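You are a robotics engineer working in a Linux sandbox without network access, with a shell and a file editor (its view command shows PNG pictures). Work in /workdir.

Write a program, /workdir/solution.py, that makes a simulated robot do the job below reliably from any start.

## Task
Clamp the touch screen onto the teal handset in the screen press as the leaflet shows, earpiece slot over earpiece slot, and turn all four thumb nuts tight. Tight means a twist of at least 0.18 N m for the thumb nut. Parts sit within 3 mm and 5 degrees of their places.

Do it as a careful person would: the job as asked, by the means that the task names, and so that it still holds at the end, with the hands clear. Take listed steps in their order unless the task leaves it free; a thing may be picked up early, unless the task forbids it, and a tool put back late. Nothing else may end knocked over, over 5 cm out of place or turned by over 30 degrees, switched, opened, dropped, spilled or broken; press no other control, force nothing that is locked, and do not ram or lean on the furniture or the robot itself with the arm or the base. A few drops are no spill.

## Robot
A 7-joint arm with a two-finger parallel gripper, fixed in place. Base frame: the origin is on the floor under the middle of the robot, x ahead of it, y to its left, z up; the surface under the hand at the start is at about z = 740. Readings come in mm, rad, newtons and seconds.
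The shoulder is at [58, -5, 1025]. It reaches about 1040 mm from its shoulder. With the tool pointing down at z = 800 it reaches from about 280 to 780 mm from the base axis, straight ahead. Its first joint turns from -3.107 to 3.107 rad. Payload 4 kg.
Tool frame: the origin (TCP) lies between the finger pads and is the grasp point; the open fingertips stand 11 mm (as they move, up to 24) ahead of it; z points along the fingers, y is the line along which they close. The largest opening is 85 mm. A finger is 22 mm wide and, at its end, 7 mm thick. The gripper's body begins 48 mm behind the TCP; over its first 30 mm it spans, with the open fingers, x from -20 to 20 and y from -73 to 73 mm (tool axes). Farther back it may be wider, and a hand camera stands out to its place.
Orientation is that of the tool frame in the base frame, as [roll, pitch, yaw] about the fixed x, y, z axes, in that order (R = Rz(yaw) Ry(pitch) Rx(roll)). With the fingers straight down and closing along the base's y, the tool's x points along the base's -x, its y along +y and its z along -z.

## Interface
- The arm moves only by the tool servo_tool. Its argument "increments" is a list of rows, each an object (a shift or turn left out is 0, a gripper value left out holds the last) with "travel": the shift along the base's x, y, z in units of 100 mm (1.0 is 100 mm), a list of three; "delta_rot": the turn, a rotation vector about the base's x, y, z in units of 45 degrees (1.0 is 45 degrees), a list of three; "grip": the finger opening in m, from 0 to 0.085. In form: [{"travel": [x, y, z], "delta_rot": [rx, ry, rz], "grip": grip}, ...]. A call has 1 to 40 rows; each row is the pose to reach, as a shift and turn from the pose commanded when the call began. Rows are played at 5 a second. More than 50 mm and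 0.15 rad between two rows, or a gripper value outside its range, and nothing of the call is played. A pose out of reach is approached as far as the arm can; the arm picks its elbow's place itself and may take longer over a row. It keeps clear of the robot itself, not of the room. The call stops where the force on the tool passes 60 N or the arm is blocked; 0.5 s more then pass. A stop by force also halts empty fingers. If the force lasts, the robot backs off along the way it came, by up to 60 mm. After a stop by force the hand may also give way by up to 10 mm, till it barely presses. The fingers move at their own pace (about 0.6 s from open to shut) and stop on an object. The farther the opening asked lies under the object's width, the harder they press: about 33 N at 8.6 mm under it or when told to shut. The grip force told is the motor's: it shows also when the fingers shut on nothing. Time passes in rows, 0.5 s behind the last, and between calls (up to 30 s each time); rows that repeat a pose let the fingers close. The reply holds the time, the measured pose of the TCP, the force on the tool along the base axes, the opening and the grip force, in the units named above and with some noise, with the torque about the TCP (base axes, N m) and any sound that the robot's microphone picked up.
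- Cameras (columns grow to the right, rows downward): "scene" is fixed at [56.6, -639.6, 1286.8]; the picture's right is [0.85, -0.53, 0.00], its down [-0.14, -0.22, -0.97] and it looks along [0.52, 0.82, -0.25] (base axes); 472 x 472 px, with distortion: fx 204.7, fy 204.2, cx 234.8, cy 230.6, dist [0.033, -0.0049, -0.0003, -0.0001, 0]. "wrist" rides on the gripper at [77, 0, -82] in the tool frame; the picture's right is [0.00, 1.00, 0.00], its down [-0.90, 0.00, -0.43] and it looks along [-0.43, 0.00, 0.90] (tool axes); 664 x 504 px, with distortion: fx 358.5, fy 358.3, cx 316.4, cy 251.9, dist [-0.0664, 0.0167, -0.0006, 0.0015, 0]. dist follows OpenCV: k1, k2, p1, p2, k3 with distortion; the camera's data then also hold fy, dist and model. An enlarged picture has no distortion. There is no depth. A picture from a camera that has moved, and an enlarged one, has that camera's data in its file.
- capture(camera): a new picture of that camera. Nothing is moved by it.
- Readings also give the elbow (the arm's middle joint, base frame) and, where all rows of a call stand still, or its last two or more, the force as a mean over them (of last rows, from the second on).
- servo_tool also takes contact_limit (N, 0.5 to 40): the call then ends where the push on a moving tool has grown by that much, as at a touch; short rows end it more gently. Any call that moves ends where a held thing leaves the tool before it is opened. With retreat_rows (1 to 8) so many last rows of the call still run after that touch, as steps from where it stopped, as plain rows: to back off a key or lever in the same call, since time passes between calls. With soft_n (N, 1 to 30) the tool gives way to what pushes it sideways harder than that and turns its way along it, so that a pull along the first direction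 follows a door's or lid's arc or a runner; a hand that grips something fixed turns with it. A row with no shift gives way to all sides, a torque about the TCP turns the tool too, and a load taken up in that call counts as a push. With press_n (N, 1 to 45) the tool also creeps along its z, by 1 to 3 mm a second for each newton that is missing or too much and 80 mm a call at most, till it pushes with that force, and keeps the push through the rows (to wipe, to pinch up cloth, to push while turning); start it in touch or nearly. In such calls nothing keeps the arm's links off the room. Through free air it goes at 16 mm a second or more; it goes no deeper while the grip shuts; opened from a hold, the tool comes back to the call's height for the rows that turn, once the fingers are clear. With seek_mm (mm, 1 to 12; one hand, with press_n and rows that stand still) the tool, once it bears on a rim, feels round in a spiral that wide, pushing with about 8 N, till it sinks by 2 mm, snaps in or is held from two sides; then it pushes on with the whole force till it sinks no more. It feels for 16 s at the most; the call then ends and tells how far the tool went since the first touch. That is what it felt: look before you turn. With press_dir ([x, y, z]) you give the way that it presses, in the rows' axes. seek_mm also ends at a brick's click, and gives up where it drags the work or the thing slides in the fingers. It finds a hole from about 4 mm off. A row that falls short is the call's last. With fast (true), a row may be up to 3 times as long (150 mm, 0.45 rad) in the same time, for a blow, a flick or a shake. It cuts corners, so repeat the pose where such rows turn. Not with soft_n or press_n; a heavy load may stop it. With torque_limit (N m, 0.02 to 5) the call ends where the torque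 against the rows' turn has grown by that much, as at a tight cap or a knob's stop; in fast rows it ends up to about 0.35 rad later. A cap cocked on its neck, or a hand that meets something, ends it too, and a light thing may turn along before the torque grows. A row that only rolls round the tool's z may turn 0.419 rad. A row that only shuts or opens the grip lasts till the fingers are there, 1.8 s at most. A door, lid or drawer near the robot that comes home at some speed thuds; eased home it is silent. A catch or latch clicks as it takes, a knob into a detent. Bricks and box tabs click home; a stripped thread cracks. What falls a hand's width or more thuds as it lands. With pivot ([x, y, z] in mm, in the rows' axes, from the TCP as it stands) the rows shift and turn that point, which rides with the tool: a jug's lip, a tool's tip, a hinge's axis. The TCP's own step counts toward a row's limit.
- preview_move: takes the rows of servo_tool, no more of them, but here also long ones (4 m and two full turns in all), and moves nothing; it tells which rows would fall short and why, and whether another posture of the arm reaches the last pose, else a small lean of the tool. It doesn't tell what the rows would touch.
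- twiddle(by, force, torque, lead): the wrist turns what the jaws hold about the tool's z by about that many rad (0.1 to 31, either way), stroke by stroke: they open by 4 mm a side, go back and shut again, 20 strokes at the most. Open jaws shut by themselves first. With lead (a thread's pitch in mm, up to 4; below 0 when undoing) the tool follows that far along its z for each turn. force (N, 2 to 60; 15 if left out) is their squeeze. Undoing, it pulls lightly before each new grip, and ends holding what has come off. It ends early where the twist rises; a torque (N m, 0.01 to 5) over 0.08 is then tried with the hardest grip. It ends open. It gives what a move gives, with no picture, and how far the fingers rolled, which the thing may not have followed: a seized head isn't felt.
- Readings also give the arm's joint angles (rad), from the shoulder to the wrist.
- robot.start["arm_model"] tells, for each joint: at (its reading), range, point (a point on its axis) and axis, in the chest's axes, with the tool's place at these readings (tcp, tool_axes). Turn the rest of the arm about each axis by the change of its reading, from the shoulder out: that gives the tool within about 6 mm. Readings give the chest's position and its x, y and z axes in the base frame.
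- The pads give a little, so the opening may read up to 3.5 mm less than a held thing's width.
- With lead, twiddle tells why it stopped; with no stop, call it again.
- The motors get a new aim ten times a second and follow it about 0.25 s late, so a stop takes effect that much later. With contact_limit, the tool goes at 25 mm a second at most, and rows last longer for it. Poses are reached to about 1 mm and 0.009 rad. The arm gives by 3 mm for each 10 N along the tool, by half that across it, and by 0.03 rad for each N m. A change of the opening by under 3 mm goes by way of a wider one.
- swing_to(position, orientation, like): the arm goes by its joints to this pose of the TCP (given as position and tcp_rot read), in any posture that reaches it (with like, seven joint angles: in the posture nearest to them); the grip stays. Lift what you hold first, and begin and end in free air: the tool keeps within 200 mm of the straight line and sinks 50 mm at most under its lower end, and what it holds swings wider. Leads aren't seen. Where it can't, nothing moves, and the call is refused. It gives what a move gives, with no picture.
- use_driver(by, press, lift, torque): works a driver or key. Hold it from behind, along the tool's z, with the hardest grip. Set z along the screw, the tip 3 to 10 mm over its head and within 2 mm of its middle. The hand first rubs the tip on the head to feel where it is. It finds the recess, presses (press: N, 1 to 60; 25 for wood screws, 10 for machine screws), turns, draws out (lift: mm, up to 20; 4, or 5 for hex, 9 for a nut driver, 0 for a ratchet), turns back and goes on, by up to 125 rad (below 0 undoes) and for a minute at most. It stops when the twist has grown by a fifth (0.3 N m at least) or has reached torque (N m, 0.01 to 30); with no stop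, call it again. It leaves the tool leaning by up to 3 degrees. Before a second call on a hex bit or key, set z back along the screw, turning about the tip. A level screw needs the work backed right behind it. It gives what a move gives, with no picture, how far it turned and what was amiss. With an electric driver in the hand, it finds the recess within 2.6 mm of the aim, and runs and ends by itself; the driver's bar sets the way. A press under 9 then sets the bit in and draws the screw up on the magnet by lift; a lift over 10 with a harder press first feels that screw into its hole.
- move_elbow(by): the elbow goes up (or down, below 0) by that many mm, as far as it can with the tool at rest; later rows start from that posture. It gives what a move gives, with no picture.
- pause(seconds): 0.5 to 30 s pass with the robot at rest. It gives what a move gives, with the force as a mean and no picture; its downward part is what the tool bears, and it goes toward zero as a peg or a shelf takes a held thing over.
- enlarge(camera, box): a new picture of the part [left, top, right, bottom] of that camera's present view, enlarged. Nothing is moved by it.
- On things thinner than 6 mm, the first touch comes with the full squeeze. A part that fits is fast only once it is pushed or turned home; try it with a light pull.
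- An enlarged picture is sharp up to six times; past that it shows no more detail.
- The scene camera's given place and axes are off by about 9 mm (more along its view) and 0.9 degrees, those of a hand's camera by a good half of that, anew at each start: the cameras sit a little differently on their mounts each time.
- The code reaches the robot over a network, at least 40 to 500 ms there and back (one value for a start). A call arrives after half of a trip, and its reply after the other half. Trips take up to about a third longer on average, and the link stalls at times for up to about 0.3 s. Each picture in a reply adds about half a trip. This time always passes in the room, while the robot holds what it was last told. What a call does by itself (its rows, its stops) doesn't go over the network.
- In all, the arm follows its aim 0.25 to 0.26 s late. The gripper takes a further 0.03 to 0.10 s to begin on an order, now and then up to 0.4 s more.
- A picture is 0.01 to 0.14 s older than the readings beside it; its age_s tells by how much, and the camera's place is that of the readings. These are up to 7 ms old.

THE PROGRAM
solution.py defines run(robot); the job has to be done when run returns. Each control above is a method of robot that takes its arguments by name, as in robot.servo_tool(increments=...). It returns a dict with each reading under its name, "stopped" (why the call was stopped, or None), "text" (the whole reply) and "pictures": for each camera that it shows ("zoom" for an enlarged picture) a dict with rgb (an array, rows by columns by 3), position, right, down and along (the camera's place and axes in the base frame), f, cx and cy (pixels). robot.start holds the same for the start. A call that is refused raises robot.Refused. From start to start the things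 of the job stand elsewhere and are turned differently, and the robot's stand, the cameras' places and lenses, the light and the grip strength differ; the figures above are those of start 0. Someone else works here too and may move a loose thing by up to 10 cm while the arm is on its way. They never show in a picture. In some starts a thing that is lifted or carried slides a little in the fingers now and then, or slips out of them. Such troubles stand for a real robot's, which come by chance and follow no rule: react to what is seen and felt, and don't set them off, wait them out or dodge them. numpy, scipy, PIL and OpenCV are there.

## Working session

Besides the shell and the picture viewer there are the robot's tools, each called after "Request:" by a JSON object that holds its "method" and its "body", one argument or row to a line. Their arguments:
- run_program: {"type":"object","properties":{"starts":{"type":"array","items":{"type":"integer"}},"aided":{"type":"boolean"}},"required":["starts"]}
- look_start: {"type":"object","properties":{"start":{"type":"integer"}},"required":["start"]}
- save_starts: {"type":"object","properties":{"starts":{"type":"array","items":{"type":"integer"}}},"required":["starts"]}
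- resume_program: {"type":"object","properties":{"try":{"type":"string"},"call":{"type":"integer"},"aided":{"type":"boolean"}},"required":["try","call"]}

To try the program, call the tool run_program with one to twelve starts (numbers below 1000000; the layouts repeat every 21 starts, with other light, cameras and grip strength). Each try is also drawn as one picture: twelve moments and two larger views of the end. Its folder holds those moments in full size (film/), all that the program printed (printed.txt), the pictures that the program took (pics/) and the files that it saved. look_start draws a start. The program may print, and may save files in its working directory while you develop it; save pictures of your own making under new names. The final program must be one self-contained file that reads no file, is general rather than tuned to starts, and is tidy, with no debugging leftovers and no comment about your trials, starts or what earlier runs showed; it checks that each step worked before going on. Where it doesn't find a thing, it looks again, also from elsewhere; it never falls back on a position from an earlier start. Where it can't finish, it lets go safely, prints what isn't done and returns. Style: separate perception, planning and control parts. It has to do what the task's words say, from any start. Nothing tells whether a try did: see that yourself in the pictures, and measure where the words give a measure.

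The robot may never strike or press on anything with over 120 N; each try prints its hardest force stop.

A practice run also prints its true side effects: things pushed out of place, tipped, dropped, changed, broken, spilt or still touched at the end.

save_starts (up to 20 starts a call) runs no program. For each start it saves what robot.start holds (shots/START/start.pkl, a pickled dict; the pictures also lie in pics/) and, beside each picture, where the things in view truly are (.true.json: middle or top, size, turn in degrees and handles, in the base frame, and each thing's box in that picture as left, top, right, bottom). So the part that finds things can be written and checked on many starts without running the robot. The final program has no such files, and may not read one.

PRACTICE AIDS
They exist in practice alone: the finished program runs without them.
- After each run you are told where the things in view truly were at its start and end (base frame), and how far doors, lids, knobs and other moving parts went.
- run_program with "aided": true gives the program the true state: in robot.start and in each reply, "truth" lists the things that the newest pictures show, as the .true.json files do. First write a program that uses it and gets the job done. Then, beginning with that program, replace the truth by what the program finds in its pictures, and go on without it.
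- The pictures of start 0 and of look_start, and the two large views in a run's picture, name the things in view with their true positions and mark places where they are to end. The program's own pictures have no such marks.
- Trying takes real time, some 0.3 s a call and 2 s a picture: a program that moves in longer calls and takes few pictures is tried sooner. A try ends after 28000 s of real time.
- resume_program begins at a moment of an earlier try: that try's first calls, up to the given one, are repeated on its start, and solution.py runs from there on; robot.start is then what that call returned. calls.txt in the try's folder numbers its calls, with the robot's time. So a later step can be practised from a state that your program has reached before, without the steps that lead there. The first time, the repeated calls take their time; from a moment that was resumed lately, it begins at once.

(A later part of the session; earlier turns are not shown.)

Request:
{"method": "resume_program", "body": {
  "try": "025_start59",
  "call": 1000
}}

```text
start 59: the program ran to its end; ended at 1688 s after 6 calls; force stops 0; side effects: none; picture: runs/031_start59/film.png
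truly, at the start (base frame, mm): press base middle [336.0, 409.0, 779.0], turned 57.0 degrees; alignment mould middle [563.0, 377.0, 758.0], turned 50.0 degrees; glued teal handset middle [147.0, 540.0, 756.0], turned -42.0 degrees; touch screen middle [91.0, 479.0, 754.0], turned -42.0 degrees; silicone pad middle [259.0, 663.0, 756.0], turned -42.0 degrees; pressure plate middle [203.0, 602.0, 758.0], turned -42.0 degrees; clamp bar middle [708.0, 271.0, 750.0], turned -113.0 degrees; clamp bar middle [433.0, 258.0, 749.0], turned -69.0 degrees; nylon collar middle [614.0, 72.0, 749.0], turned -118.0 degrees; nylon collar middle [611.0, 222.0, 749.0], turned 79.0 degrees; nylon collar middle [657.0, 26.0, 744.0], turned 68.0 degrees; nylon collar middle [652.0, 241.0, 749.0], turned -29.0 degrees; thumb nut middle [325.0, 202.0, 746.0], turned 60.0 degrees; thumb nut middle [451.0, 122.0, 751.0], turned 136.0 degrees; thumb nut middle [364.0, 144.0, 749.0], turned -92.0 degrees; thumb nut middle [696.0, 78.0, 746.0], turned 34.0 degrees
truly, at the end (base frame, mm): press base middle [336.0, 409.0, 779.0], turned 57.0 degrees; alignment mould middle [336.0, 409.0, 770.0], turned 57.0 degrees; glued teal handset middle [336.0, 409.0, 767.0], turned 57.0 degrees; touch screen middle [336.0, 409.0, 772.0], turned 57.0 degrees; silicone pad middle [336.0, 408.0, 776.0], turned -123.0 degrees; pressure plate middle [336.0, 409.0, 784.0], turned -123.0 degrees; clamp bar middle [314.0, 378.0, 795.0], turned -123.0 degrees; clamp bar middle [356.0, 441.0, 795.0], turned -123.0 degrees; nylon collar middle [313.0, 469.0, 805.0], turned -50.0 degrees; nylon collar middle [358.0, 349.0, 806.0], turned 125.0 degrees; nylon collar middle [271.0, 406.0, 805.0], turned 15.0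 degrees; thumb nut middle [271.0, 406.0, 816.0], turned 167.0 degrees; thumb nut middle [313.0, 470.0, 816.0], turned -50.0 degrees; thumb nut middle [400.0, 413.0, 817.0], turned 169.0 degrees; thumb nut middle [358.0, 349.0, 817.0], turned -154.0 degrees; clamp parts board middle [562.0, 180.0, 742.0], turned -45.0 degrees
1688 Not done: tightening the nuts.
```

```bash
cd /workdir; ls; ls runs | tail -12; ls runs/031_start59; wc -l src/*.py; cat src/v_nuts.py
```

```text
dev
pics
runs
shots
solution.py
src
src_022
src_024
start0
view
025_start60
025_start61
025_start63
025_start64
025_start65
025_start66
026_start59
027_start59
028_start59
029_start59
030_start59
031_start59
calls.txt
film
film.png
leaf.png
leaf2.png
pics
printed.txt
solution.py
states.pkl
trace.txt
views.pkl
  366 src/a_head.py
  235 src/b_view.py
   79 src/c_fit.py
   63 src/d_find.py
  174 src/e_know.py
  120 src/m_kin.py
  228 src/n_plan.py
  172 src/s_arm.py
  137 src/t_scout.py
  149 src/u_hand.py
  133 src/v_nuts.py
  137 src/w_job.py
 1993 total


LEAD = 1.0 / (2 * np.pi)  # mm that a nut sinks per rad


@dataclass
class Thread:
    """A nut on its stud, and the height of its underside in the base's frame."""
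    seat: Seat
    height: float
    tight: bool = False

    def pose(self, bench):
        return bench.base.T @ pose((*self.seat.T[:2, 3], self.height))

    @property
    def way(self):
        """How far the nut stands over its seat."""
        return self.height - self.seat.T[2, 3]


class Spanner:
    """Turns the thumb nuts with the fingers, stroke by stroke."""

    OPEN = 38.0
    SNUG, ENOUGH, TIGHT = 0.15, 0.27, 0.42  # N m; a weak grip can't give the last of these
    SLIP = 0.0115  # N m that the fingers surely pass to a nut, per N of grip

    def __init__(self, arm, bench, scout, hand):
        self.arm, self.bench, self.scout, self.hand = arm, bench, scout, hand

    def stroke_at(self, place):
        stroke = plan_stroke(place, self.bench)
        if stroke is None:
            raise Setback("a stud is out of reach")
        return stroke

    def twist(self, nut, angle, pace, lead=LEAD, **options):
        """Turns the hand clockwise about a nut's axis, by a pace (rad) a row. Returns how far, and if all the way."""
        start, axis = self.arm.aim, nut[:3, 2]
        count = int(np.ceil(abs(angle) / pace))
        poses = [shifted(turned_about(start, nut[:3, 3], -axis * a), -axis * a * lead)
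                 for a in np.linspace(0, angle, count + 1)[1:]]
        whole = self.arm.follow(poses, twist=1.02 * pace, **options)
        half = count // 2
        return angle * (half + 1) / count - turn_vector(self.arm.pose @ inverse(poses[half])) @ axis, whole

    def engage(self, seat, target, stroke):
        """Sets the held nut on its stud and turns it until it stays under a light pull. Returns the nut, let go of."""
        arm, hand = self.arm, self.hand
        for attempt in range(3):
            tool, _ = hand.line_up(seat, target)
            place = self.scout.place_of(seat)
            if not arm.lower(shifted(tool, UP * (THREAD_TOP - 2.5 - seat.T[2, 3])), 5, 3.8) or attempt:
                hand.seek()
            arm.bear(5, 4.0)
            hand.check_load()
            turned, whole = self.twist(place, stroke.heading(place, arm.aim) - stroke.end, 0.13, torque_limit=self.SNUG)
            if not whole:
                self.twist(place, -max(turned, 0.2), 0.13)
            elif arm.bear(-6, 2.5):
                arm.bear(0, 2.5)
                nut = hand.leave()
                self.scout.track_press()
                nut.T = Thread(seat, THREAD_TOP - turned * LEAD).pose(self.bench)
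                return nut
            hand.draw_out()
        raise Setback("the nut doesn't take the thread")

    def approach(self, thread, angle):
        """Brings the open fingers round a nut, to turn it by an angle. Returns the stroke and the nut's height."""
        arm, bench = self.arm, self.bench
        stroke = self.stroke_at(thread.pose(bench))
        heading = stroke.beginning(angle)
        arm.travel(stroke.tool(thread.pose(bench), heading), bench, grip=self.OPEN)
        self.scout.track_press()
        height = self.seen_height(thread)
        if arm.feel(stroke.tool(thread.pose(bench), heading), 6) > 4:
            raise Setback("the fingers met something beside a nut")
        return stroke, height

    def seen_height(self, thread):
        nut = self.scout.sight_on_stud(thread.pose(self.bench))
        if not nut.sure:
            raise Setback(f"{thread.seat.label} can't be made out on its stud")
        return (inverse(self.bench.base.T) @ nut.part.T)[2, 3]

    def turn(self, thread, stroke, angle, torque, pace):
        """Turns a nut that is between the fingers by an angle at most. Returns how far, and whether it resisted."""
        arm, total = self.arm, 0.0
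        quick = 0.4 if stroke.pitch == 0 else 0.13
        while total < angle - 0.1:
            nut, start = thread.pose(self.bench), stroke.beginning(angle - total)
            if arm.opening < self.OPEN - 3:
                arm.grip(self.OPEN)
            back = stroke.heading(nut, arm.aim) - start
            if abs(back) > 0.05:
                self.twist(nut, back, quick, lead=0)
            arm.settle(stroke.tool(nut, start), tolerance=0.6, tries=3)
            if not self.hand.close_on(NUT):
                arm.grip(self.OPEN)
                raise Setback("the fingers missed a nut on its stud")
            limit = min(torque, max(self.SLIP * arm.state["gripper_force"], self.ENOUGH))
            sweep = min(angle - total, start - stroke.end)
            turned, whole = self.twist(nut, sweep, min(pace, quick), torque_limit=limit)
            total += turned
            thread.height -= turned * LEAD
            if not whole:
                return total, True
        return total, False

    def let_go(self):
        self.arm.grip(self.OPEN)
        self.hand.rise()

    def run_down(self, thread):
        """Spins a nut down to just over its collar. Tells whether it has followed the fingers there."""
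        angle = (thread.way - 0.1) / LEAD
        stroke, before = self.approach(thread, angle)
        turned, _ = self.turn(thread, stroke, angle, self.SNUG, 0.4)
        self.let_go()
        self.scout.track_press()
        lag = turned * LEAD - (before - self.seen_height(thread))
        if lag > 1.5:
            thread.height += lag
        return thread.way < 1.2

    def tighten(self, thread, angle):
        """Goes to a nut and turns it on by an angle at most. Returns how far it went."""
        stroke, _ = self.approach(thread, angle)
        turned, thread.tight = self.turn(thread, stroke, angle, self.TIGHT, 0.08)
        self.let_go()
        return turned
```

View /workdir/runs/031_start59/leaf.png

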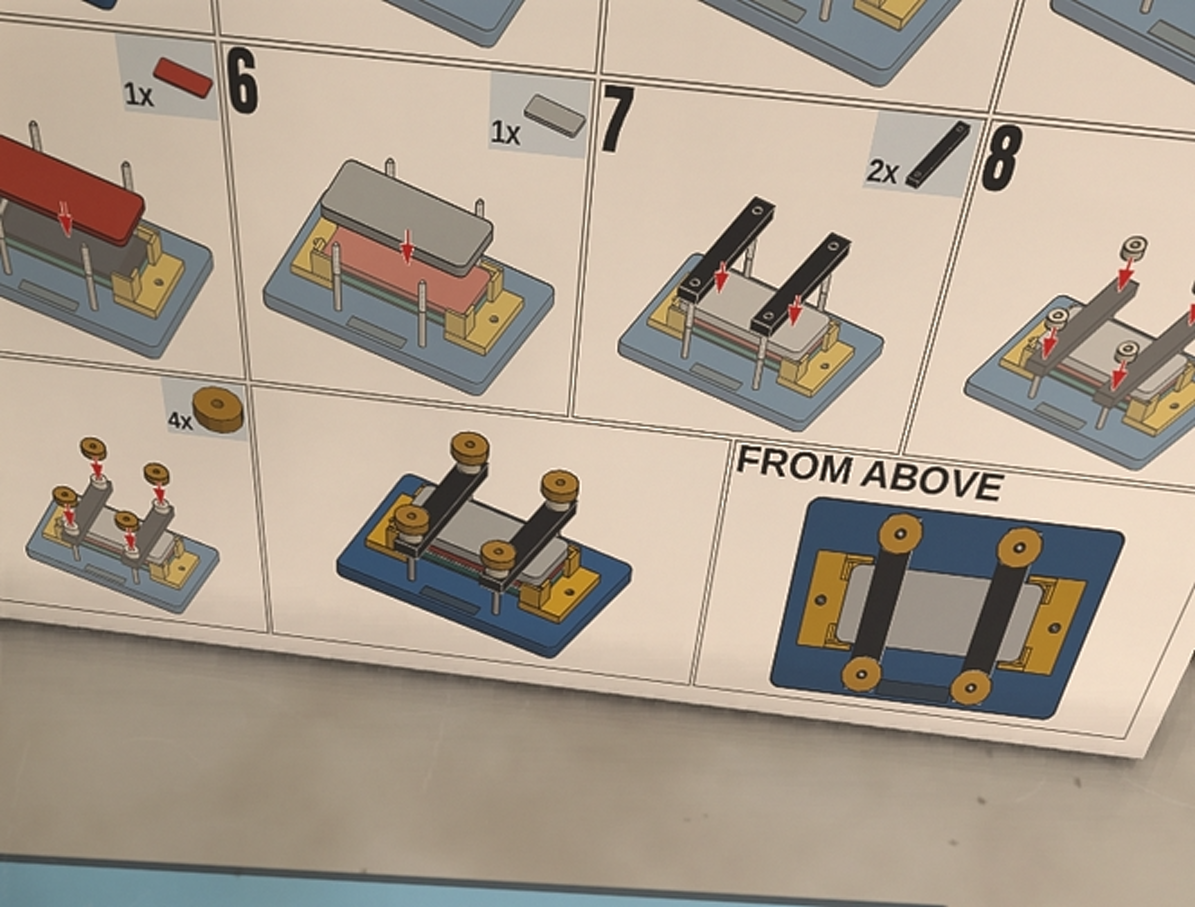

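View /workdir/runs/031_start59/leaf2.png

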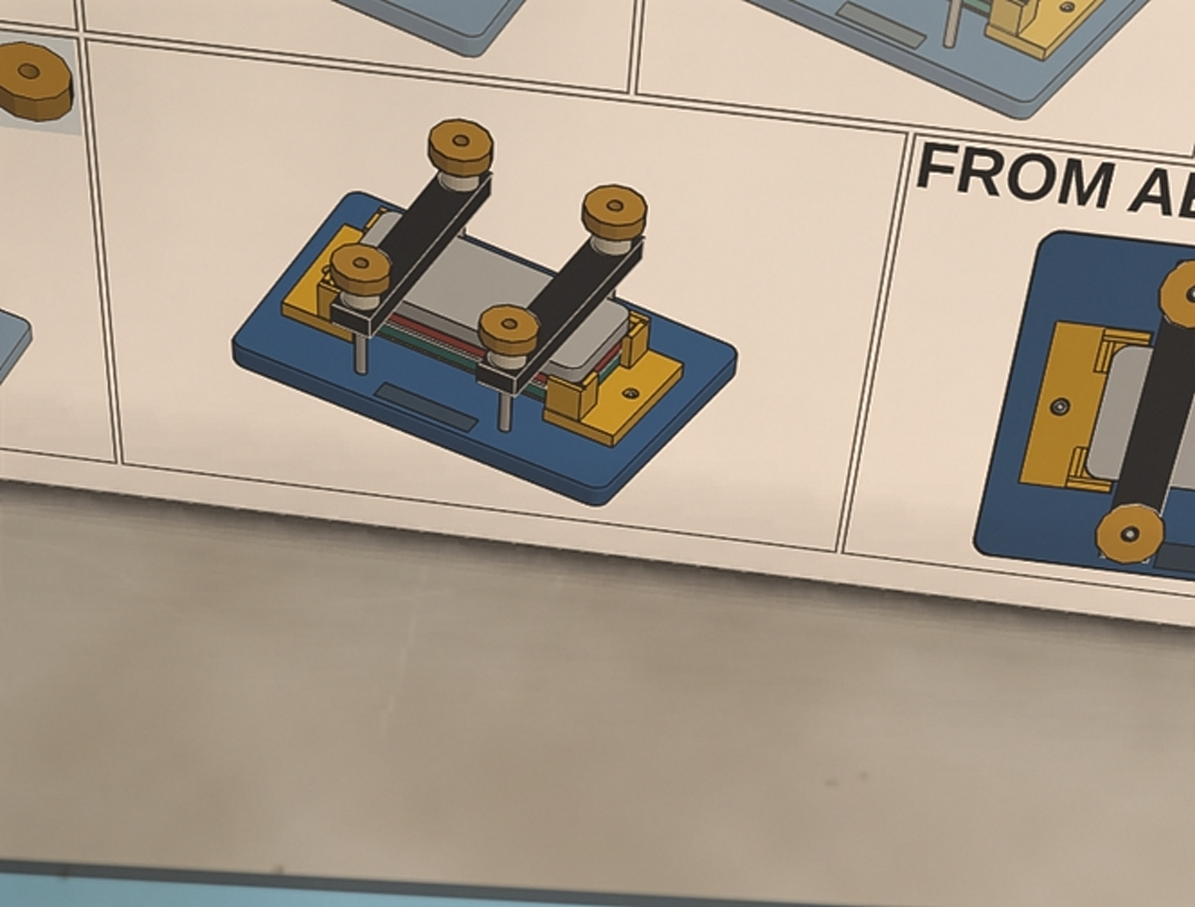

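```bash
cd /workdir; cat src/w_job.py
```

```text
# ======================================================================================
# The job
# ======================================================================================

class Job:
    """Works through the leaflet, looking again and trying anew after each setback."""

    TRIES = 10

    def __init__(self, robot):
        self.arm, self.bench = Arm(robot), Bench(table=740.0)
        self.scout = Scout(self.arm, self.bench)
        self.hand = Hand(self.arm, self.bench, self.scout)
        self.spanner = Spanner(self.arm, self.bench, self.scout, self.hand)
        self.todo, self.threads = leaflet_steps(), []

    @property
    def wanted(self):
        return Counter(seat.shape for seat in self.todo)

    def persist(self, step, *arguments):
        """Repeats a step until it tells that it is done."""
        for _ in range(self.TRIES):
            try:
                self.free_hand()
                if self.scout.base_in_doubt:
                    self.scout.locate_base(self.wanted)
                if step(*arguments):
                    return
            except Setback as setback:
                print(f"Setback: {setback}.")
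            self.scout.base_in_doubt = self.scout.base_in_doubt or self.bench.base is not None
        raise Failure("a step has failed too often")

    def free_hand(self):
        self.hand.check_load()
        if self.hand.load is not None:
            self.hand.park()
        self.hand.rise()

    def get_ready(self):
        self.arm.unfold()
        self.scout.survey({**self.wanted, BASE: 1})
        self.scout.base_in_doubt = True
        return True

    def fill(self, seat):
        """One try at a seat. A part that can't go there as it lies is set down elsewhere for the next try."""
        bench, scout, hand, shape = self.bench, self.scout, self.hand, seat.shape
        part, place = scout.locate(shape, self.wanted), scout.place_of(seat)
        if fills(part, place):
            return self.accept(seat, part)
        if shape is NUT:
            stroke = self.spanner.stroke_at(place)
            grasp = plan_transfer(part, [spun(place, stroke.start)], bench, exact=True, pitches=[stroke.pitch])
        else:
            grasp = plan_transfer(part, equal_poses(shape, place), bench, exact=True)
        if grasp is None:
            self.move_aside(part)
            return False
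        hand.pick(part, grasp)
        part = self.spanner.engage(seat, grasp.target, stroke) if shape is NUT else hand.insert(seat, grasp.target)
        seen = scout.sight_in_seat(shape, part.T)
        placed = seen.sure and fills(seen.part, scout.place_of(seat))
        if seen.sure and not (placed and shape is NUT):
            part.T = seen.part.T
        return placed and self.accept(seat, part)

    def move_aside(self, part):
        """Sets a part down level on a free place. A round one that can't be righted at once goes on its rim."""
        places = parking_places(part.shape, self.bench)
        grasp = plan_transfer(part, places, self.bench, exact=False)
        if grasp is None and part.shape.round and tilt_of(part.T) > 45 * DEG:
            grasp = plan_transfer(part, rim_places(part.shape, places), self.bench, exact=False)
        if grasp is None:
            self.bench.loose.sort(key=lambda other: other is part)
            self.bench.bumps.clear()
            raise Setback(f"the hand can't get at the {part.shape.name}")
        self.hand.pick(part, grasp)
        self.hand.park(grasp.target)

    def accept(self, seat, part):
        bench = self.bench
        found = inverse(bench.base.T) @ part.T
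        if seat.shape is NUT:
            self.threads.append(Thread(seat, min(found[2, 3], THREAD_TOP)))
        T = found if seat.shape is MOULD else seat.T
        bench.built.append(Part(seat.shape, flat_pose(*T[:2, 3], seat.T[2, 3], yaw_of(T))))
        bench.loose = [other for other in bench.loose if other is not part]
        bench.bumps.clear()
        self.todo.remove(seat)
        print(f"In place: {seat.label}.")
        return True

    def tighten(self):
        """Goes crosswise from nut to nut, a little at a time, until a last round finds that none of them gives."""
        for _ in range(8):
            slack = [thread for thread in self.threads if not thread.tight]
            turns = [self.spanner.tighten(thread, 2.4) for thread in slack or self.threads]
            if not slack and max(turns) < 0.9:
                return True
            if min(thread.way for thread in self.threads) < -4:
                break
        return False

    def work(self):
        self.persist(self.get_ready)
        while self.todo:
            self.persist(self.fill, self.todo[0])
        for thread in self.threads:
            self.persist(self.spanner.run_down, thread)
        self.persist(self.tighten)

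    def stand_clear(self):
        try:
            self.free_hand()
            azimuth, distance, *_ = to_polar(self.arm.aim)
            self.arm.travel(from_polar(azimuth, min(distance, 520), self.bench.table + 220), self.bench)
        except Setback as setback:
            print(f"The hand could not be taken clear: {setback}.")

    def left_undone(self):
        tight = [thread.seat for thread in self.threads if thread.tight]
        return [seat.label for seat in self.todo] + (["tightening the nuts"] if len(tight) < len(STUDS) else [])


def run(robot):
    job = Job(robot)
    try:
        job.work()
    except Failure as failure:
        print(f"Stopping: {failure}.")
    job.stand_clear()
    undone = job.left_undone()
    print(f"Not done: {', '.join(undone)}." if undone else "The screen is clamped and all four nuts are tight.")
```

```bash
cd /workdir; cat src/s_arm.py src/u_hand.py
```

```text
# ======================================================================================
# Control
# ======================================================================================

class Failure(Exception):
    """The job can't be finished."""


class Setback(Failure):
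    """A step has gone wrong in a way that another try may mend."""


class Arm:
    """Moves the robot by poses, and takes its pictures."""

    STIFFNESS = np.array([4.5, 4.5, 2.2])  # N per mm

    def __init__(self, robot):
        self.robot, self.state = robot, robot.start
        self.overview = robot.start["pictures"]["wrist"]
        self.bias = pose()
        self.aim = self.pose
        self.rig = Rig(inverse(self.pose) @ reported_camera(self.overview))

    @property
    def reading(self):
        return pose(self.state["position"], Rotation.from_euler("xyz", self.state["tcp_rot"]).as_matrix())

    @property
    def pose(self):
        """The tool's pose in agreement with the last picture."""
        return self.reading @ self.bias

    @property
    def opening(self):
        return float(np.clip(self.state["width"], 0, 85))

    @property
    def force(self):
        return np.array(self.state.get("mean force", self.state["ft_force"]), float)

    def call(self, name, **arguments):
        """Runs one of the robot's own motions, after which it holds the pose that it has come to."""
        try:
            self.state = getattr(self.robot, name)(**arguments)
        except self.robot.Refused as refusal:
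            raise Setback(f"the robot refused a motion ({refusal})") from refusal
        self.aim = self.pose

    def play(self, poses, grip=None, **options):
        """Plays poses as rows. Tells whether they all ran to the end."""
        rows = [{"travel": ((T[:3, 3] - self.aim[:3, 3]) / 100).tolist(),
                 "delta_rot": (turn_vector(T[:3, :3] @ self.aim[:3, :3].T) / (np.pi / 4)).tolist()} for T in poses]
        if grip is not None:
            for row in rows:
                row["grip"] = float(np.clip(grip, 0, 85)) / 1000
        self.call("servo_tool", increments=rows, **options)
        whole = not self.state["stopped"]
        if whole and "press_n" not in options and not any("out of reach" in key for key in self.state):
            self.aim = poses[-1].copy()
        return whole

    def follow(self, poses, step=42.0, twist=0.135, **options):
        """Goes through poses in rows of at most a step (mm) and a twist (rad). Tells whether it got to the end."""
        rows, last = [], self.aim
        for T in poses:
            distance, angle = gap(last, T)
            count = int(np.ceil(max(distance / step, angle / twist) - 0.02))
            rows += [between(last, T, k / count) for k in range(1, count + 1)]
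            last = rows[-1] if rows else last
        rows.append(poses[-1])
        return all(self.play(rows[k:k + 36], **options) for k in range(0, len(rows), 36))

    def line(self, goal, **options):
        return self.follow([goal], **options)

    def grip(self, opening):
        self.play([self.aim], opening)

    def settle(self, goal, tolerance=0.35, tries=5):
        """Takes out what the servo leaves of the way to a pose, by halves, as its joints stick and slip."""
        for _ in range(tries):
            distance, angle = gap(self.pose, goal)
            if np.linalg.norm((self.pose - goal)[:3, 3] * (1, 1, 0.4)) < tolerance and angle < 0.012:
                break
            self.aim = self.pose
            self.line(between(self.aim, goal, 0.5 if distance < 2.5 else 1.0))
        self.aim = goal.copy() if gap(self.pose, goal)[0] < 2 else self.pose

    def feel(self, goal, limit):
        """Moves gently to a pose or until it touches. Returns how far over the pose it has stopped."""
        self.line(goal, step=5.0, contact_limit=limit)
        return self.pose[2, 3] - goal[2, 3]

    def lower(self, goal, limit, enough):
        """Feels down until it is near enough over a pose, going on after touches that pass. Tells if it got there."""
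        short = self.pose[2, 3] - goal[2, 3]
        for growth in (0, 2, 4, 4):
            last, short = short, self.feel(goal, limit + growth)
            if short < enough or (growth and last - short < 0.7):
                break
        return short < enough

    def bear(self, push, way):
        """Shifts the tool until it is pushed up so hard (N) and hardly sideways. Tells if it kept within a way (mm)."""
        start = self.pose[2, 3]
        for _ in range(6):
            excess = self.force - UP * push
            if np.linalg.norm(excess) < 2.3 or abs(self.pose[2, 3] - start) > way:
                break
            self.line(shifted(self.aim, excess / self.STIFFNESS))
        self.aim = self.pose
        return abs(self.pose[2, 3] - start) <= way

    def travel(self, goal, bench, load=None, grip=None, then=()):
        """Rises, goes round the shoulder to over a pose without winding the wrist past its stop, and on from there."""
        outline = hand_corners(self.opening if grip is None else grip)
        if load is not None:
            outline = np.vstack([outline, load.corners])
        start, wrist = to_polar(self.aim), self.state["joint angles"][6]
        if abs(start[3]) > 2.4 and start[3] * wrist < 0:
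            start[3] += 2 * np.pi * np.sign(wrist)
        poses = [aloft(T, outline, bench) for T in path(start, to_polar(goal))]
        if not self.follow(poses + list(then), grip=grip):
            raise Setback(f"the arm was stopped on its way ({self.state['stopped']})")
        if gap(self.pose, self.aim)[0] > 3:
            self.play([self.aim] * 3)
        self.raise_elbow()

    def raise_elbow(self):
        sag = SHOULDER[2] + UPPER_ARM * np.cos(joint_angles(self.pose)[1]) - self.state["elbow"][2]
        if sag > 15:
            self.call("move_elbow", by=float(sag + 5))

    def unfold(self):
        """Brings an arm that starts in another posture into the one with the elbow up and ahead."""
        joints, (azimuth, _, _, yaw, *_) = self.state["joint angles"], to_polar(self.pose)
        if joints[1] < 0 or abs(joints[2]) > 1.6:
            goal = from_polar(azimuth, 450, 1050, 110 * DEG)
            self.line(from_polar(azimuth, 450, 1050, yaw))
            self.line(goal)
            self.call("swing_to", position=goal[:3, 3].tolist(), like=joint_angles(goal).tolist(),
                      orientation=Rotation.from_matrix(goal[:3, :3]).as_euler("xyz").tolist())

    def look(self, points=None):
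        """A picture of the hand camera at rest, enlarged to the points if any are given."""
        for _ in range(3):
            box = None if points is None else self.frame(points)
            reply = self.robot.capture(camera="wrist") if box is None else self.robot.enlarge(camera="wrist", box=box)
            view = View(reply["pictures"]["wrist" if box is None else "zoom"], self.opening, self.rig)
            if gap(view.tool, self.reading)[0] < 1.4 + 2 / (1 + self.rig.samples):
                self.rig.note(inverse(self.reading) @ view.reported)
                self.bias = inverse(self.reading) @ view.tool
                break
            self.play([self.aim] * 2)
        self.aim = self.pose
        return view

    def frame(self, points, margin=14.0):
        """The box of the camera's view that holds the points with a margin (mm); None if that is most of it."""
        view = View(self.overview, self.opening, self.rig)
        view.reported = self.pose @ self.rig.mount
        pixels = np.clip(view.project(points), 0, view.size)
        depth = max(apply(inverse(view.camera), points)[:, 2].mean(), 60)
        share = max(((np.ptp(pixels, axis=0) + 2 * margin * view.focal / depth) / view.size).max(), 1 / 6)
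        if share > 0.9:
            return None
        half = share * view.size / 2
        middle = np.clip((pixels.min(axis=0) + pixels.max(axis=0)) / 2, half, view.size - half)
        return [int(round(c)) for c in (*(middle - half), *(middle + half))]


class Hand:
    """Takes parts up, and sets them down on the table or in the press."""

    def __init__(self, arm, bench, scout):
        self.arm, self.bench, self.scout = arm, bench, scout
        self.load = None  # the part in the fingers, with its pose in the tool frame
        self.origin = None  # where it lay

    def grips(self, shape):
        return self.arm.opening > shape.grip_width - 4.5 and self.arm.state["gripper_force"] > 5

    def close_on(self, shape):
        self.arm.grip(shape.grip_width - shape.squeeze)
        return self.grips(shape)

    def check_load(self):
        """Notes a part that has left the fingers as lying somewhere under the hand."""
        if self.load is not None and not self.grips(self.load.shape):
            shape, T, self.load = self.load.shape, self.arm.pose @ self.load.T, None
            self.bench.loose.insert(0, Part(shape, flat_pose(*T[:2, 3], self.bench.table, yaw_of(T))))
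            raise Setback(f"the {shape.name} has left the fingers")

    def carry(self, goal):
        try:
            self.arm.travel(goal, self.bench, self.load)
        finally:
            self.check_load()

    def pick(self, part, grasp):
        arm, bench, shape = self.arm, self.bench, part.shape
        arm.travel(grasp.tool, bench, grip=grasp.opening, then=[shifted(grasp.tool, UP * 50)])
        view = arm.look(part.corners)
        seen = fit(shape, part.T, [view], 2.5, (5, 5, 0.3, 0.005, 0.005, 0.1), bench.around(part), axes=np.eye(3))
        if seen.support < 0.35 or gap(seen.T, part.T)[0] > 3:
            raise Setback(f"the {shape.name} has moved")
        short = arm.feel(grasp.tool, 6)
        if short > 4.5 - min(shape.grip_height, 0) / 2:
            y = grasp.opening / 2 + 4
            bench.bumps.append(apply(arm.pose, [(0, -y, fingertip(grasp.opening)), (0, y, fingertip(grasp.opening))]))
            raise Setback(f"the fingers met something beside the {shape.name}")
        if not arm.state["stopped"]:
            arm.settle(grasp.tool, tolerance=0.5, tries=2)
        if not self.close_on(shape):
            arm.grip(grasp.opening)
            raise Setback(f"the fingers missed the {shape.name}")
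        held = inverse(arm.pose) @ grasp.tool @ grasp.held
        held[1, 3] = grasp.held[1, 3]
        if shape is NUT:
            held = spun(held, wrap(12 * yaw_of(inverse(held) @ inverse(arm.pose) @ part.T)) / 12)
        self.load, self.origin = Part(shape, held), part.T
        bench.loose.remove(part)
        if np.linalg.norm(part.middle[:2] - bench.base.middle[:2]) < 100 and part.T[2, 3] > bench.table + 12:
            self.draw_out()

    def draw_out(self):
        """Lifts the load gently out of the press, and lets go of it if it is stuck."""
        arm = self.arm
        for _ in range(3):
            rise = self.bench.table + STUD_TOP + 5 - apply(arm.pose, self.load.corners)[:, 2].min()
            if rise <= 0 or (arm.feel(shifted(arm.aim, UP * rise), 7) > -3 and arm.force[2] > -6):
                return
            arm.bear(0, 12.0)
        self.leave()
        raise Setback("a part is stuck in the press")

    def leave(self):
        """Lets go of the load and rises from it. Returns the part as it was last held."""
        self.check_load()
        part, self.load = Part(self.load.shape, self.arm.pose @ self.load.T), None
        self.bench.loose.insert(0, part)
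        self.arm.grip(max(release_opening(part.shape), self.arm.opening + 8))
        self.rise()
        return part

    def rise(self):
        self.arm.travel(self.arm.aim, self.bench)

    def park(self, target=None):
        """Sets the load down on a free part of the table."""
        arm, bench, shape = self.arm, self.bench, self.load.shape
        if target is None:
            places = parking_places(shape, bench) + equal_poses(shape, self.origin)
            target = best_target(shape, self.load.T, places, bench.tops(), bench)[1]
        target = self.origin if target is None else target
        tool = shifted(target @ inverse(self.load.T), UP * release_height(shape, self.load.T, target))
        self.carry(tool)
        arm.line(shifted(tool, UP * 35))
        arm.feel(shifted(tool, -UP * 5), 4)
        part = self.leave()
        part.T = shifted(part.T, -UP * max(part.bottom - bench.table - 3, 0))

    def measure_load(self):
        """Finds how the load lies between the pads, in whose plane it may slide down and turn."""
        shape = self.load.shape
        view = self.arm.look(apply(self.arm.pose, self.load.corners))
        self.check_load()
        believed, across = view.tool @ self.load.T, unit(view.tool[:3, 1] * (1, 1, 0))
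        axes = np.c_[np.cross(across, UP), across, UP]
        drift, dip, spin = (0.4, 0.01, 0.3) if shape.round else (3.0, 0.1, 0.03)
        kept = fit(shape, believed, [view], 2.0, (drift, 1, 3, 0.01, dip, spin), axes=axes)
        starts = [turned_about(believed, apply(view.tool, UP * 18), angle * across) for angle in (0, 0.15, -0.15)]
        slid = max((fit(shape, start, [view], 5.0, (2 * drift, 1, 8, 0.03, 0.3, spin), axes=axes) for start in starts),
                   key=lambda result: result.support)
        best = slid if slid.support > kept.support + 0.06 else kept
        if best.support < 0.38:
            raise Setback(f"the {shape.name} can't be made out in the fingers")
        self.load.T = inverse(view.tool) @ best.T

    def line_up(self, seat, target):
        """Brings the load to just over what guides it into its seat. Returns the tool pose that seats it."""
        arm, bench, shape = self.arm, self.bench, self.load.shape
        self.carry(target @ inverse(self.load.T))
        self.measure_load()
        self.scout.track_press(self.load)
        place = nearest_equal(shape, self.scout.place_of(seat), arm.pose @ self.load.T)
        tool = place @ inverse(self.load.T)
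        if gap(tool, arm.pose)[1] > (5 if shape.round else 12) * DEG or not can_place(shape, self.load.T, place, bench):
            raise Setback(f"the {shape.name} lies askew in the fingers")
        drop = release_height(shape, self.load.T, place)
        entry = shifted(tool, place[:3, 2] * (seat.entry + 3 + drop - seat.T[2, 3]))
        arm.line(entry)
        arm.settle(entry)
        self.check_load()
        return shifted(tool, place[:3, 2] * drop), drop

    def seek(self):
        """Feels round for the stud that the load bears on, and then eases off."""
        self.arm.play([self.arm.aim] * 3, press_n=8, seek_mm=4, press_dir=[0, 0, -1])
        self.arm.call("pause", seconds=0.5)
        self.arm.bear(3, 3.0)

    def insert(self, seat, target):
        """Lowers the load into its seat. Returns the part, let go of there."""
        arm, shape = self.arm, seat.shape
        for attempt in range(3):
            tool, drop = self.line_up(seat, target)
            extra = 0 if drop else 1.0
            seated = arm.lower(shifted(tool, -UP * extra), 6 if shape.round else 4, extra + (4 if shape.round else 2.2))
            if shape.round and attempt and not seated:
                self.seek()
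            self.check_load()
            if seated or (shape.round and arm.pose[2, 3] - tool[2, 3] < 11):
                part = self.leave()
                part.T = nearest_equal(shape, self.scout.place_of(seat), part.T)
                return part
            self.draw_out()
        raise Setback(f"the {shape.name} doesn't go into its place")
```

```bash
cd /workdir; cat dev/exp_lib.py dev/exp_tight.py dev/trace.py; cut -c1-300 dev/resume.py; cat dev/build.py; ls dev
```

```text
class Lab:
    def __init__(s,j):
        s.j,s.arm,s.sp,s.bench=j,j.arm,j.spanner,j.bench; s.cum={}; s.last={}; s.at=None
        for t in j.threads: t.height=70.1
    def truth(s):
        T=_J['truth']; return T if isinstance(T,list) else T.get('things',T)
    def entry(s,t):
        nut=t.pose(s.bench); s.arm.look(apply(nut,NUT.corners))
        c=[x for x in s.truth() if 'nut' in x['name'] and np.linalg.norm(np.array(x['centre'][:2])-nut[:2,3])<12]
        return c[0] if c else None
    def note(s,t,hand):
        e=s.entry(t); k=t.seat.label
        if e is None: return 'none'
        y=e['yaw']*DEG
        if k in s.last: s.cum[k]+=hand+wrap(s.last[k]-y-hand)
        else: s.cum[k]=0.0
        s.last[k]=y; t.height=70.1-s.cum[k]*LEAD
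        return '%.2f(z%.0f)'%(s.cum[k],e['centre'][2])
    def goto(s,t):
        if s.at is t: return
        if s.at is not None: s.sp.let_go()
        s.stroke=s.sp.stroke_at(t.pose(s.bench)); h=s.stroke.beginning(0.1)
        s.arm.travel(s.stroke.tool(t.pose(s.bench),h),s.bench,grip=38); s.j.scout.track_press(); s.note(t,0)
        s.arm.feel(s.stroke.tool(t.pose(s.bench),h),6); s.at=t
    def move(s,t,angle,limit=None,pace=0.13):
        s.goto(t); arm,sp,st=s.arm,s.sp,s.stroke; left=abs(angle); sg=np.sign(angle); r=''
        while left>0.05:
            nut=t.pose(s.bench); arm.grip(38); h=st.heading(nut,arm.aim)
            room=h-st.end if sg>0 else st.start-h
            if room<min(left,1.0):
                h2=st.start if sg>0 else st.end; sp.twist(nut,h-h2,0.4 if st.pitch==0 else 0.13,lead=0); h=h2; room=st.start-st.end
            arm.settle(st.tool(nut,h),tolerance=0.6,tries=3); s.j.hand.close_on(NUT)
            a,whole=sp.twist(nut,sg*min(left,room),pace,**({} if limit is None else dict(torque_limit=limit)))
            left-=abs(a); r=s.note(t,a)
            if not whole: return r+'S'
        return r
    def curve(s,t,limits,span=8.0,sg=1,pace=0.05):
        print(t.seat.label,'up' if sg>0 else 'undo',' '.join('%.2f:%s'%(l,s.move(t,sg*span,l,pace)) for l in limits))
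    def stack(s):
        if s.at is not None: s.sp.let_go(); s.at=None
        s.j.scout.inspect(s.bench.base)
        print(' '.join('%s%s/t%s'%(x['name'].split()[-1][:4],x['foot_top_z'],x['tilt']) for x in s.truth() if 'board' not in x['name']).replace('.0',''))
def _work(j):
    j.hand.rise(); c=j.bench.leaflet.T[:3,3]; az,d=bearing(c)
    j.arm.travel(from_polar(az,560,j.bench.table+230,back_lean=-50*DEG),j.bench,grip=85)
    pts=apply(j.bench.leaflet.T,[(0,y,z) for y in (-140,140) for z in (-110,110)])
    v=j.arm.look(pts); cv2.imwrite('leaf.png',cv2.resize(v.rgb[...,::-1],None,fx=1.8,fy=1.8,interpolation=cv2.INTER_CUBIC))
    v=j.arm.look(apply(j.bench.leaflet.T,[(0,y,z) for y in (-100,100) for z in (-110,-20)])); cv2.imwrite('leaf2.png',cv2.resize(v.rgb[...,::-1],None,fx=1.8,fy=1.8,interpolation=cv2.INTER_CUBIC))
Job.work=_work
import pickle as _pk, builtins as _b, traceback as _tb, time as _time
np.set_printoptions(suppress=True,precision=2,linewidth=200)
_T0=_time.time(); _LOG=open('trace.txt','w'); _VIEWS=[]; _J={'job':None,'n':0,'depth':0}; _STATES={}
def _vec(T): return np.r_[T[:3,3],turn_vector(T)/DEG]
def _log(*a): _b.print(*a,file=_LOG,flush=True)
def print(*a):
    j=_J['job']; t=j.arm.state.get('clock',0) if j else 0
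    _log('>>>',*a)
    if not str(a[0]).startswith('In place'): _b.print('%.0f'%t,*a)
_SKIP=('position','tcp_rot','ft_force','mean force','torque','width','gripper_force','joint angles','elbow','clock','stopped','text','truth','pictures','chest position','chest axes')
def _wrap(cls,name,after=None,before=None):
    f=getattr(cls,name)
    def g(self,*a,**k):
        if before: before(self,*a,**k)
        r=f(self,*a,**k)
        if after: after(self,r,*a,**k)
        return r
    setattr(cls,name,g)
import sys as _sys
def _who():
    f=_sys._getframe(2); n=[]
    while f is not None:
        c=f.f_code.co_name
        if c not in('g','play','follow','call','line','<genexpr>','<lambda>','<listcomp>','persist','work','run','fill','_after_call','_run','sight','surest') and f.f_code.co_filename==_who.__code__.co_filename: n.append(c)
        f=f.f_back
    return '/'.join(n[:3][::-1])
def _after_call(a,r,name,**k):
    s=a.state; _J['n']+=1; p=a.pose
    _log('%4d %6.1f %-28s %s r%d'%(_J['n'],s['clock'],_who(),name if name!='servo_tool' else '',len(k.get('increments',()))),p[:3,3],'y%.0f'%(yaw_of(p)/DEG),'F',a.force,'Mz',s['torque'][2],'w',s['width'],'gf',s['gripper_force'],("STOP "+s["stopped"][11:60] if s["stopped"] else ""),{x:str(v)[:150] for x,v in s.items() if x not in _SKIP and 'allow' not in x and 'stopped' not in x} or '')
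_wrap(Arm,'call',_after_call)
def _after_look(a,v,*p):
    v.index=len(_VIEWS); v.rec=dict(call=_J['n'],pic=_J['pic'],tag=_who(),focal=v.focal,centre=v.centre,dist=v.dist,reported=v.reported,opening=a.opening,rig=v.rig,items=[],truth=_J.get('truth')); _VIEWS.append(v.rec)
    _log('%4d look #%d'%(_J['n'],v.index),v.rec['tag'])
_wrap(Arm,'look',_after_look)
_fit=fit; _FITS=[]
def fit(shape,start,views,*a,**k):
    r=_fit(shape,start,views,*a,**k); w=_who()
    if 'examine' not in w and 'fallen' not in w and 'candidate' not in w and 'sight_on_stud' not in w:
        _log('       fit',shape.name,w,'moved',_vec(inverse(start)@r.T),'sup %.2f'%r.support)
        if hasattr(views[0],'rec'): views[0].rec['items'].append((shape.name,r.T))
    return r
_examine=examine
def examine(part,views,others):
    r=_examine(part,views,others)
    _log('       examine',part.shape.name,'at',r.part.T[:3,3],'yaw %.1f tilt %.1f'%(yaw_of(r.part.T)/DEG,tilt_of(r.part.T)/DEG),'moved',r.part.middle-part.middle,'sup %.2f lik %.2f'%(r.support,r.likeness))
    for v in views: v.rec['items'].append((part.shape.name,r.part.T))
    return r
def _seat_log(s,r,shape,T):
    _log('       in seat',shape.name,_vec(inverse(T)@r.part.T),'sup %.2f lik %.2f'%(r.support,r.likeness))
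_wrap(Scout,'sight_in_seat',_seat_log)
_wrap(Bench,'recognise',lambda b,r,*a:_log('       recognised',[(p.shape.name,p.middle.round().tolist()) for p in r]))
_wrap(Hand,'pick',before=lambda h,p,g:_log('       grasp',p.shape.name,'polar',to_polar(g.tool)*(1/DEG,1,1,1/DEG,1/DEG,1/DEG),'open %.0f cost %.1f'%(g.opening,g.cost),'held',_vec(g.held@pose(R=downward(0)))))
_wrap(Hand,'line_up',lambda h,r,s,t:_log('       lined up: off',(h.arm.pose[:3,3]-r[0][:3,3]),'goal z %.1f drop %.1f'%(r[0][2,3],r[1])))
_wrap(Spanner,'twist',lambda s,r,n,a,*x,**k:_log('       twist %.2f of %.2f'%(r[0],a),r[1]))
_wrap(Spanner,'seen_height',lambda s,r,t:_log('       height',t.seat.label,'seen %.2f believed %.2f'%(r,t.height)))
_wrap(Spanner,'tighten',lambda s,r,t,a:_log('       tightened',t.seat.label,'by %.2f height %.2f'%(r,t.height),t.tight))
_SH={s.name:s for s in (BASE,MOULD,HANDSET,SCREEN,PAD,PLATE,BAR,COLLAR,NUT)}
def _snap(j):
    b=j.bench; P=lambda L:[(p.shape.name,p.T.tolist()) for p in L]
    return dict(table=b.table,leaf=b.leaflet and (b.leaflet.T.tolist(),b.leaflet.half_width),base=b.base and b.base.T.tolist(),loose=P(b.loose),built=P(b.built),plan=b.floor_plan and b.floor_plan.corners[ConvexHull(b.floor_plan.corners).vertices].round(1).tolist(),
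        todo=len(j.todo),threads=[t.height for t in j.threads],mount=j.arm.rig.mount.tolist(),corr=j.arm.rig.correction.tolist(),over={k:(np.asarray(v).tolist()) for k,v in j.arm.overview.items() if k in('f','fy','cx','cy','dist','position','right','down','along')})
def _mark(j,*a):
    _STATES[_J['n']]=_snap(j); _log('=== state',_J['n'],j.todo[0].label if j.todo else 'tighten'); _dump()
_wrap(Job,'fill',before=_mark); _wrap(Job,'tighten',before=_mark); _wrap(Spanner,'run_down',before=lambda *a:_mark(_J['job']))
def _dump():
    _pk.dump([{**{k:v for k,v in r.items() if k!='rig'},'mount':r['rig'].mount,'corr':r['rig'].correction} for r in _VIEWS],open('views.pkl','wb')); _pk.dump(_STATES,open('states.pkl','wb'))
_init=Job.__init__
def _job_init(j,robot):
    S=globals().get('RESUME')
    if S:
        s=dict(robot.start); s['pictures']={'wrist':{**S['over'],'rgb':np.zeros((504,664,3),np.uint8)}}; robot.start=s
    class _R:
        def __getattr__(self,n):
            f=getattr(robot,n)
            if n not in('capture','enlarge'): return f
            def g(**k):
                r=f(**k); _J['truth']=r.get('truth'); _J['n']+=1; _J['pic']=_J.get('pic',0)+1
                return r
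            return g
    _init(j,_R()); _J['job']=j
    if S:
        b=j.bench; A=np.array; P=lambda L:[Part(_SH[n],A(T)) for n,T in L]; _J['n']=S['call']
        b.table=S['table']; b.leaflet=S['leaf'] and Leaflet(A(S['leaf'][0]),S['leaf'][1]); b.base=S['base'] and Part(BASE,A(S['base'])); b.loose=P(S['loose']); b.built=P(S['built']); b.floor_plan=Solid(S['plan'])
        seats=j.todo; j.threads=[Thread(s,h) for s,h in zip(seats[-4:],S['threads'])]; j.todo=seats[len(seats)-S['todo']:]
        j.arm.rig.mount=A(S['mount']); j.arm.rig.correction=A(S['corr']); j.arm.rig.samples=100; j.scout.base_in_doubt=b.base is None
        def ready():
            if S.get('mosaic'): b.mosaic=Mosaic(j.scout.views_from(survey_poses(j.arm.rig.mount,b.table)[0]),*Scout.AREA,b.table+15)
            return True
        j.get_ready=ready
Job.__init__=_job_init
_run=run
def run(robot):
    try: _run(robot)
    except Exception: _log(_tb.format_exc()); raise
    finally: _dump(); _log('cpu',_time.process_time(),'wall',_time.time()-_T0,_time.strftime('%H:%M'))
RESUME={'table': 740.1487889804561, 'leaf': ([[0.6568347028669363, -0.650389628420541, 0.3815252342262295, 589.5983003775444], [0.5623986897647694, 0.759600770958454, 0.32667167386936363, 586.6244014725219], [-0.5022707306429219, 0.0, 0.8647104215502994, 817.9194546102774], [0.0, 0.0, 0.0, 1.0]], 25
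import glob,sys
s=''.join(open(f).read() for f in sorted(glob.glob('/workdir/src/[a-y]_*.py')))
for f in sys.argv[1:]: s+='\n\n'+open(f).read()
open('/workdir/solution.py','w').write(s); compile(s,'solution.py','exec'); print(len(s.splitlines()),'lines')
base.py
build.py
c.py
c.sh
c3.py
cal
cal0.py
collect.py
consts.py
ctl0.py
data.py
dbg.py
e1.py
e2.py
e3.py
ed.py
exp_fall.py
exp_lib.py
exp_tight.py
lay.py
lib.py
resume.py
sheet.py
show.py
t1.py
t2.py
t3.py
t4.py
t5.py
t6.py
tbase.py
tbench.py
tcal.py
tcal2.py
tcol.py
texam.py
tfit.py
tile.py
tknow.py
tknow2.py
tleaf.py
tload.py
tlong.py
tmem.py
tmos.py
tnut.py
tplan.py
trace.py
track_stats.py
tround.py
tround2.py
ttab.py
tug_stats.py
unused.py
x1.py
x2.py
x3.py
x4.py
x5.py
x6.py
x7.py
```

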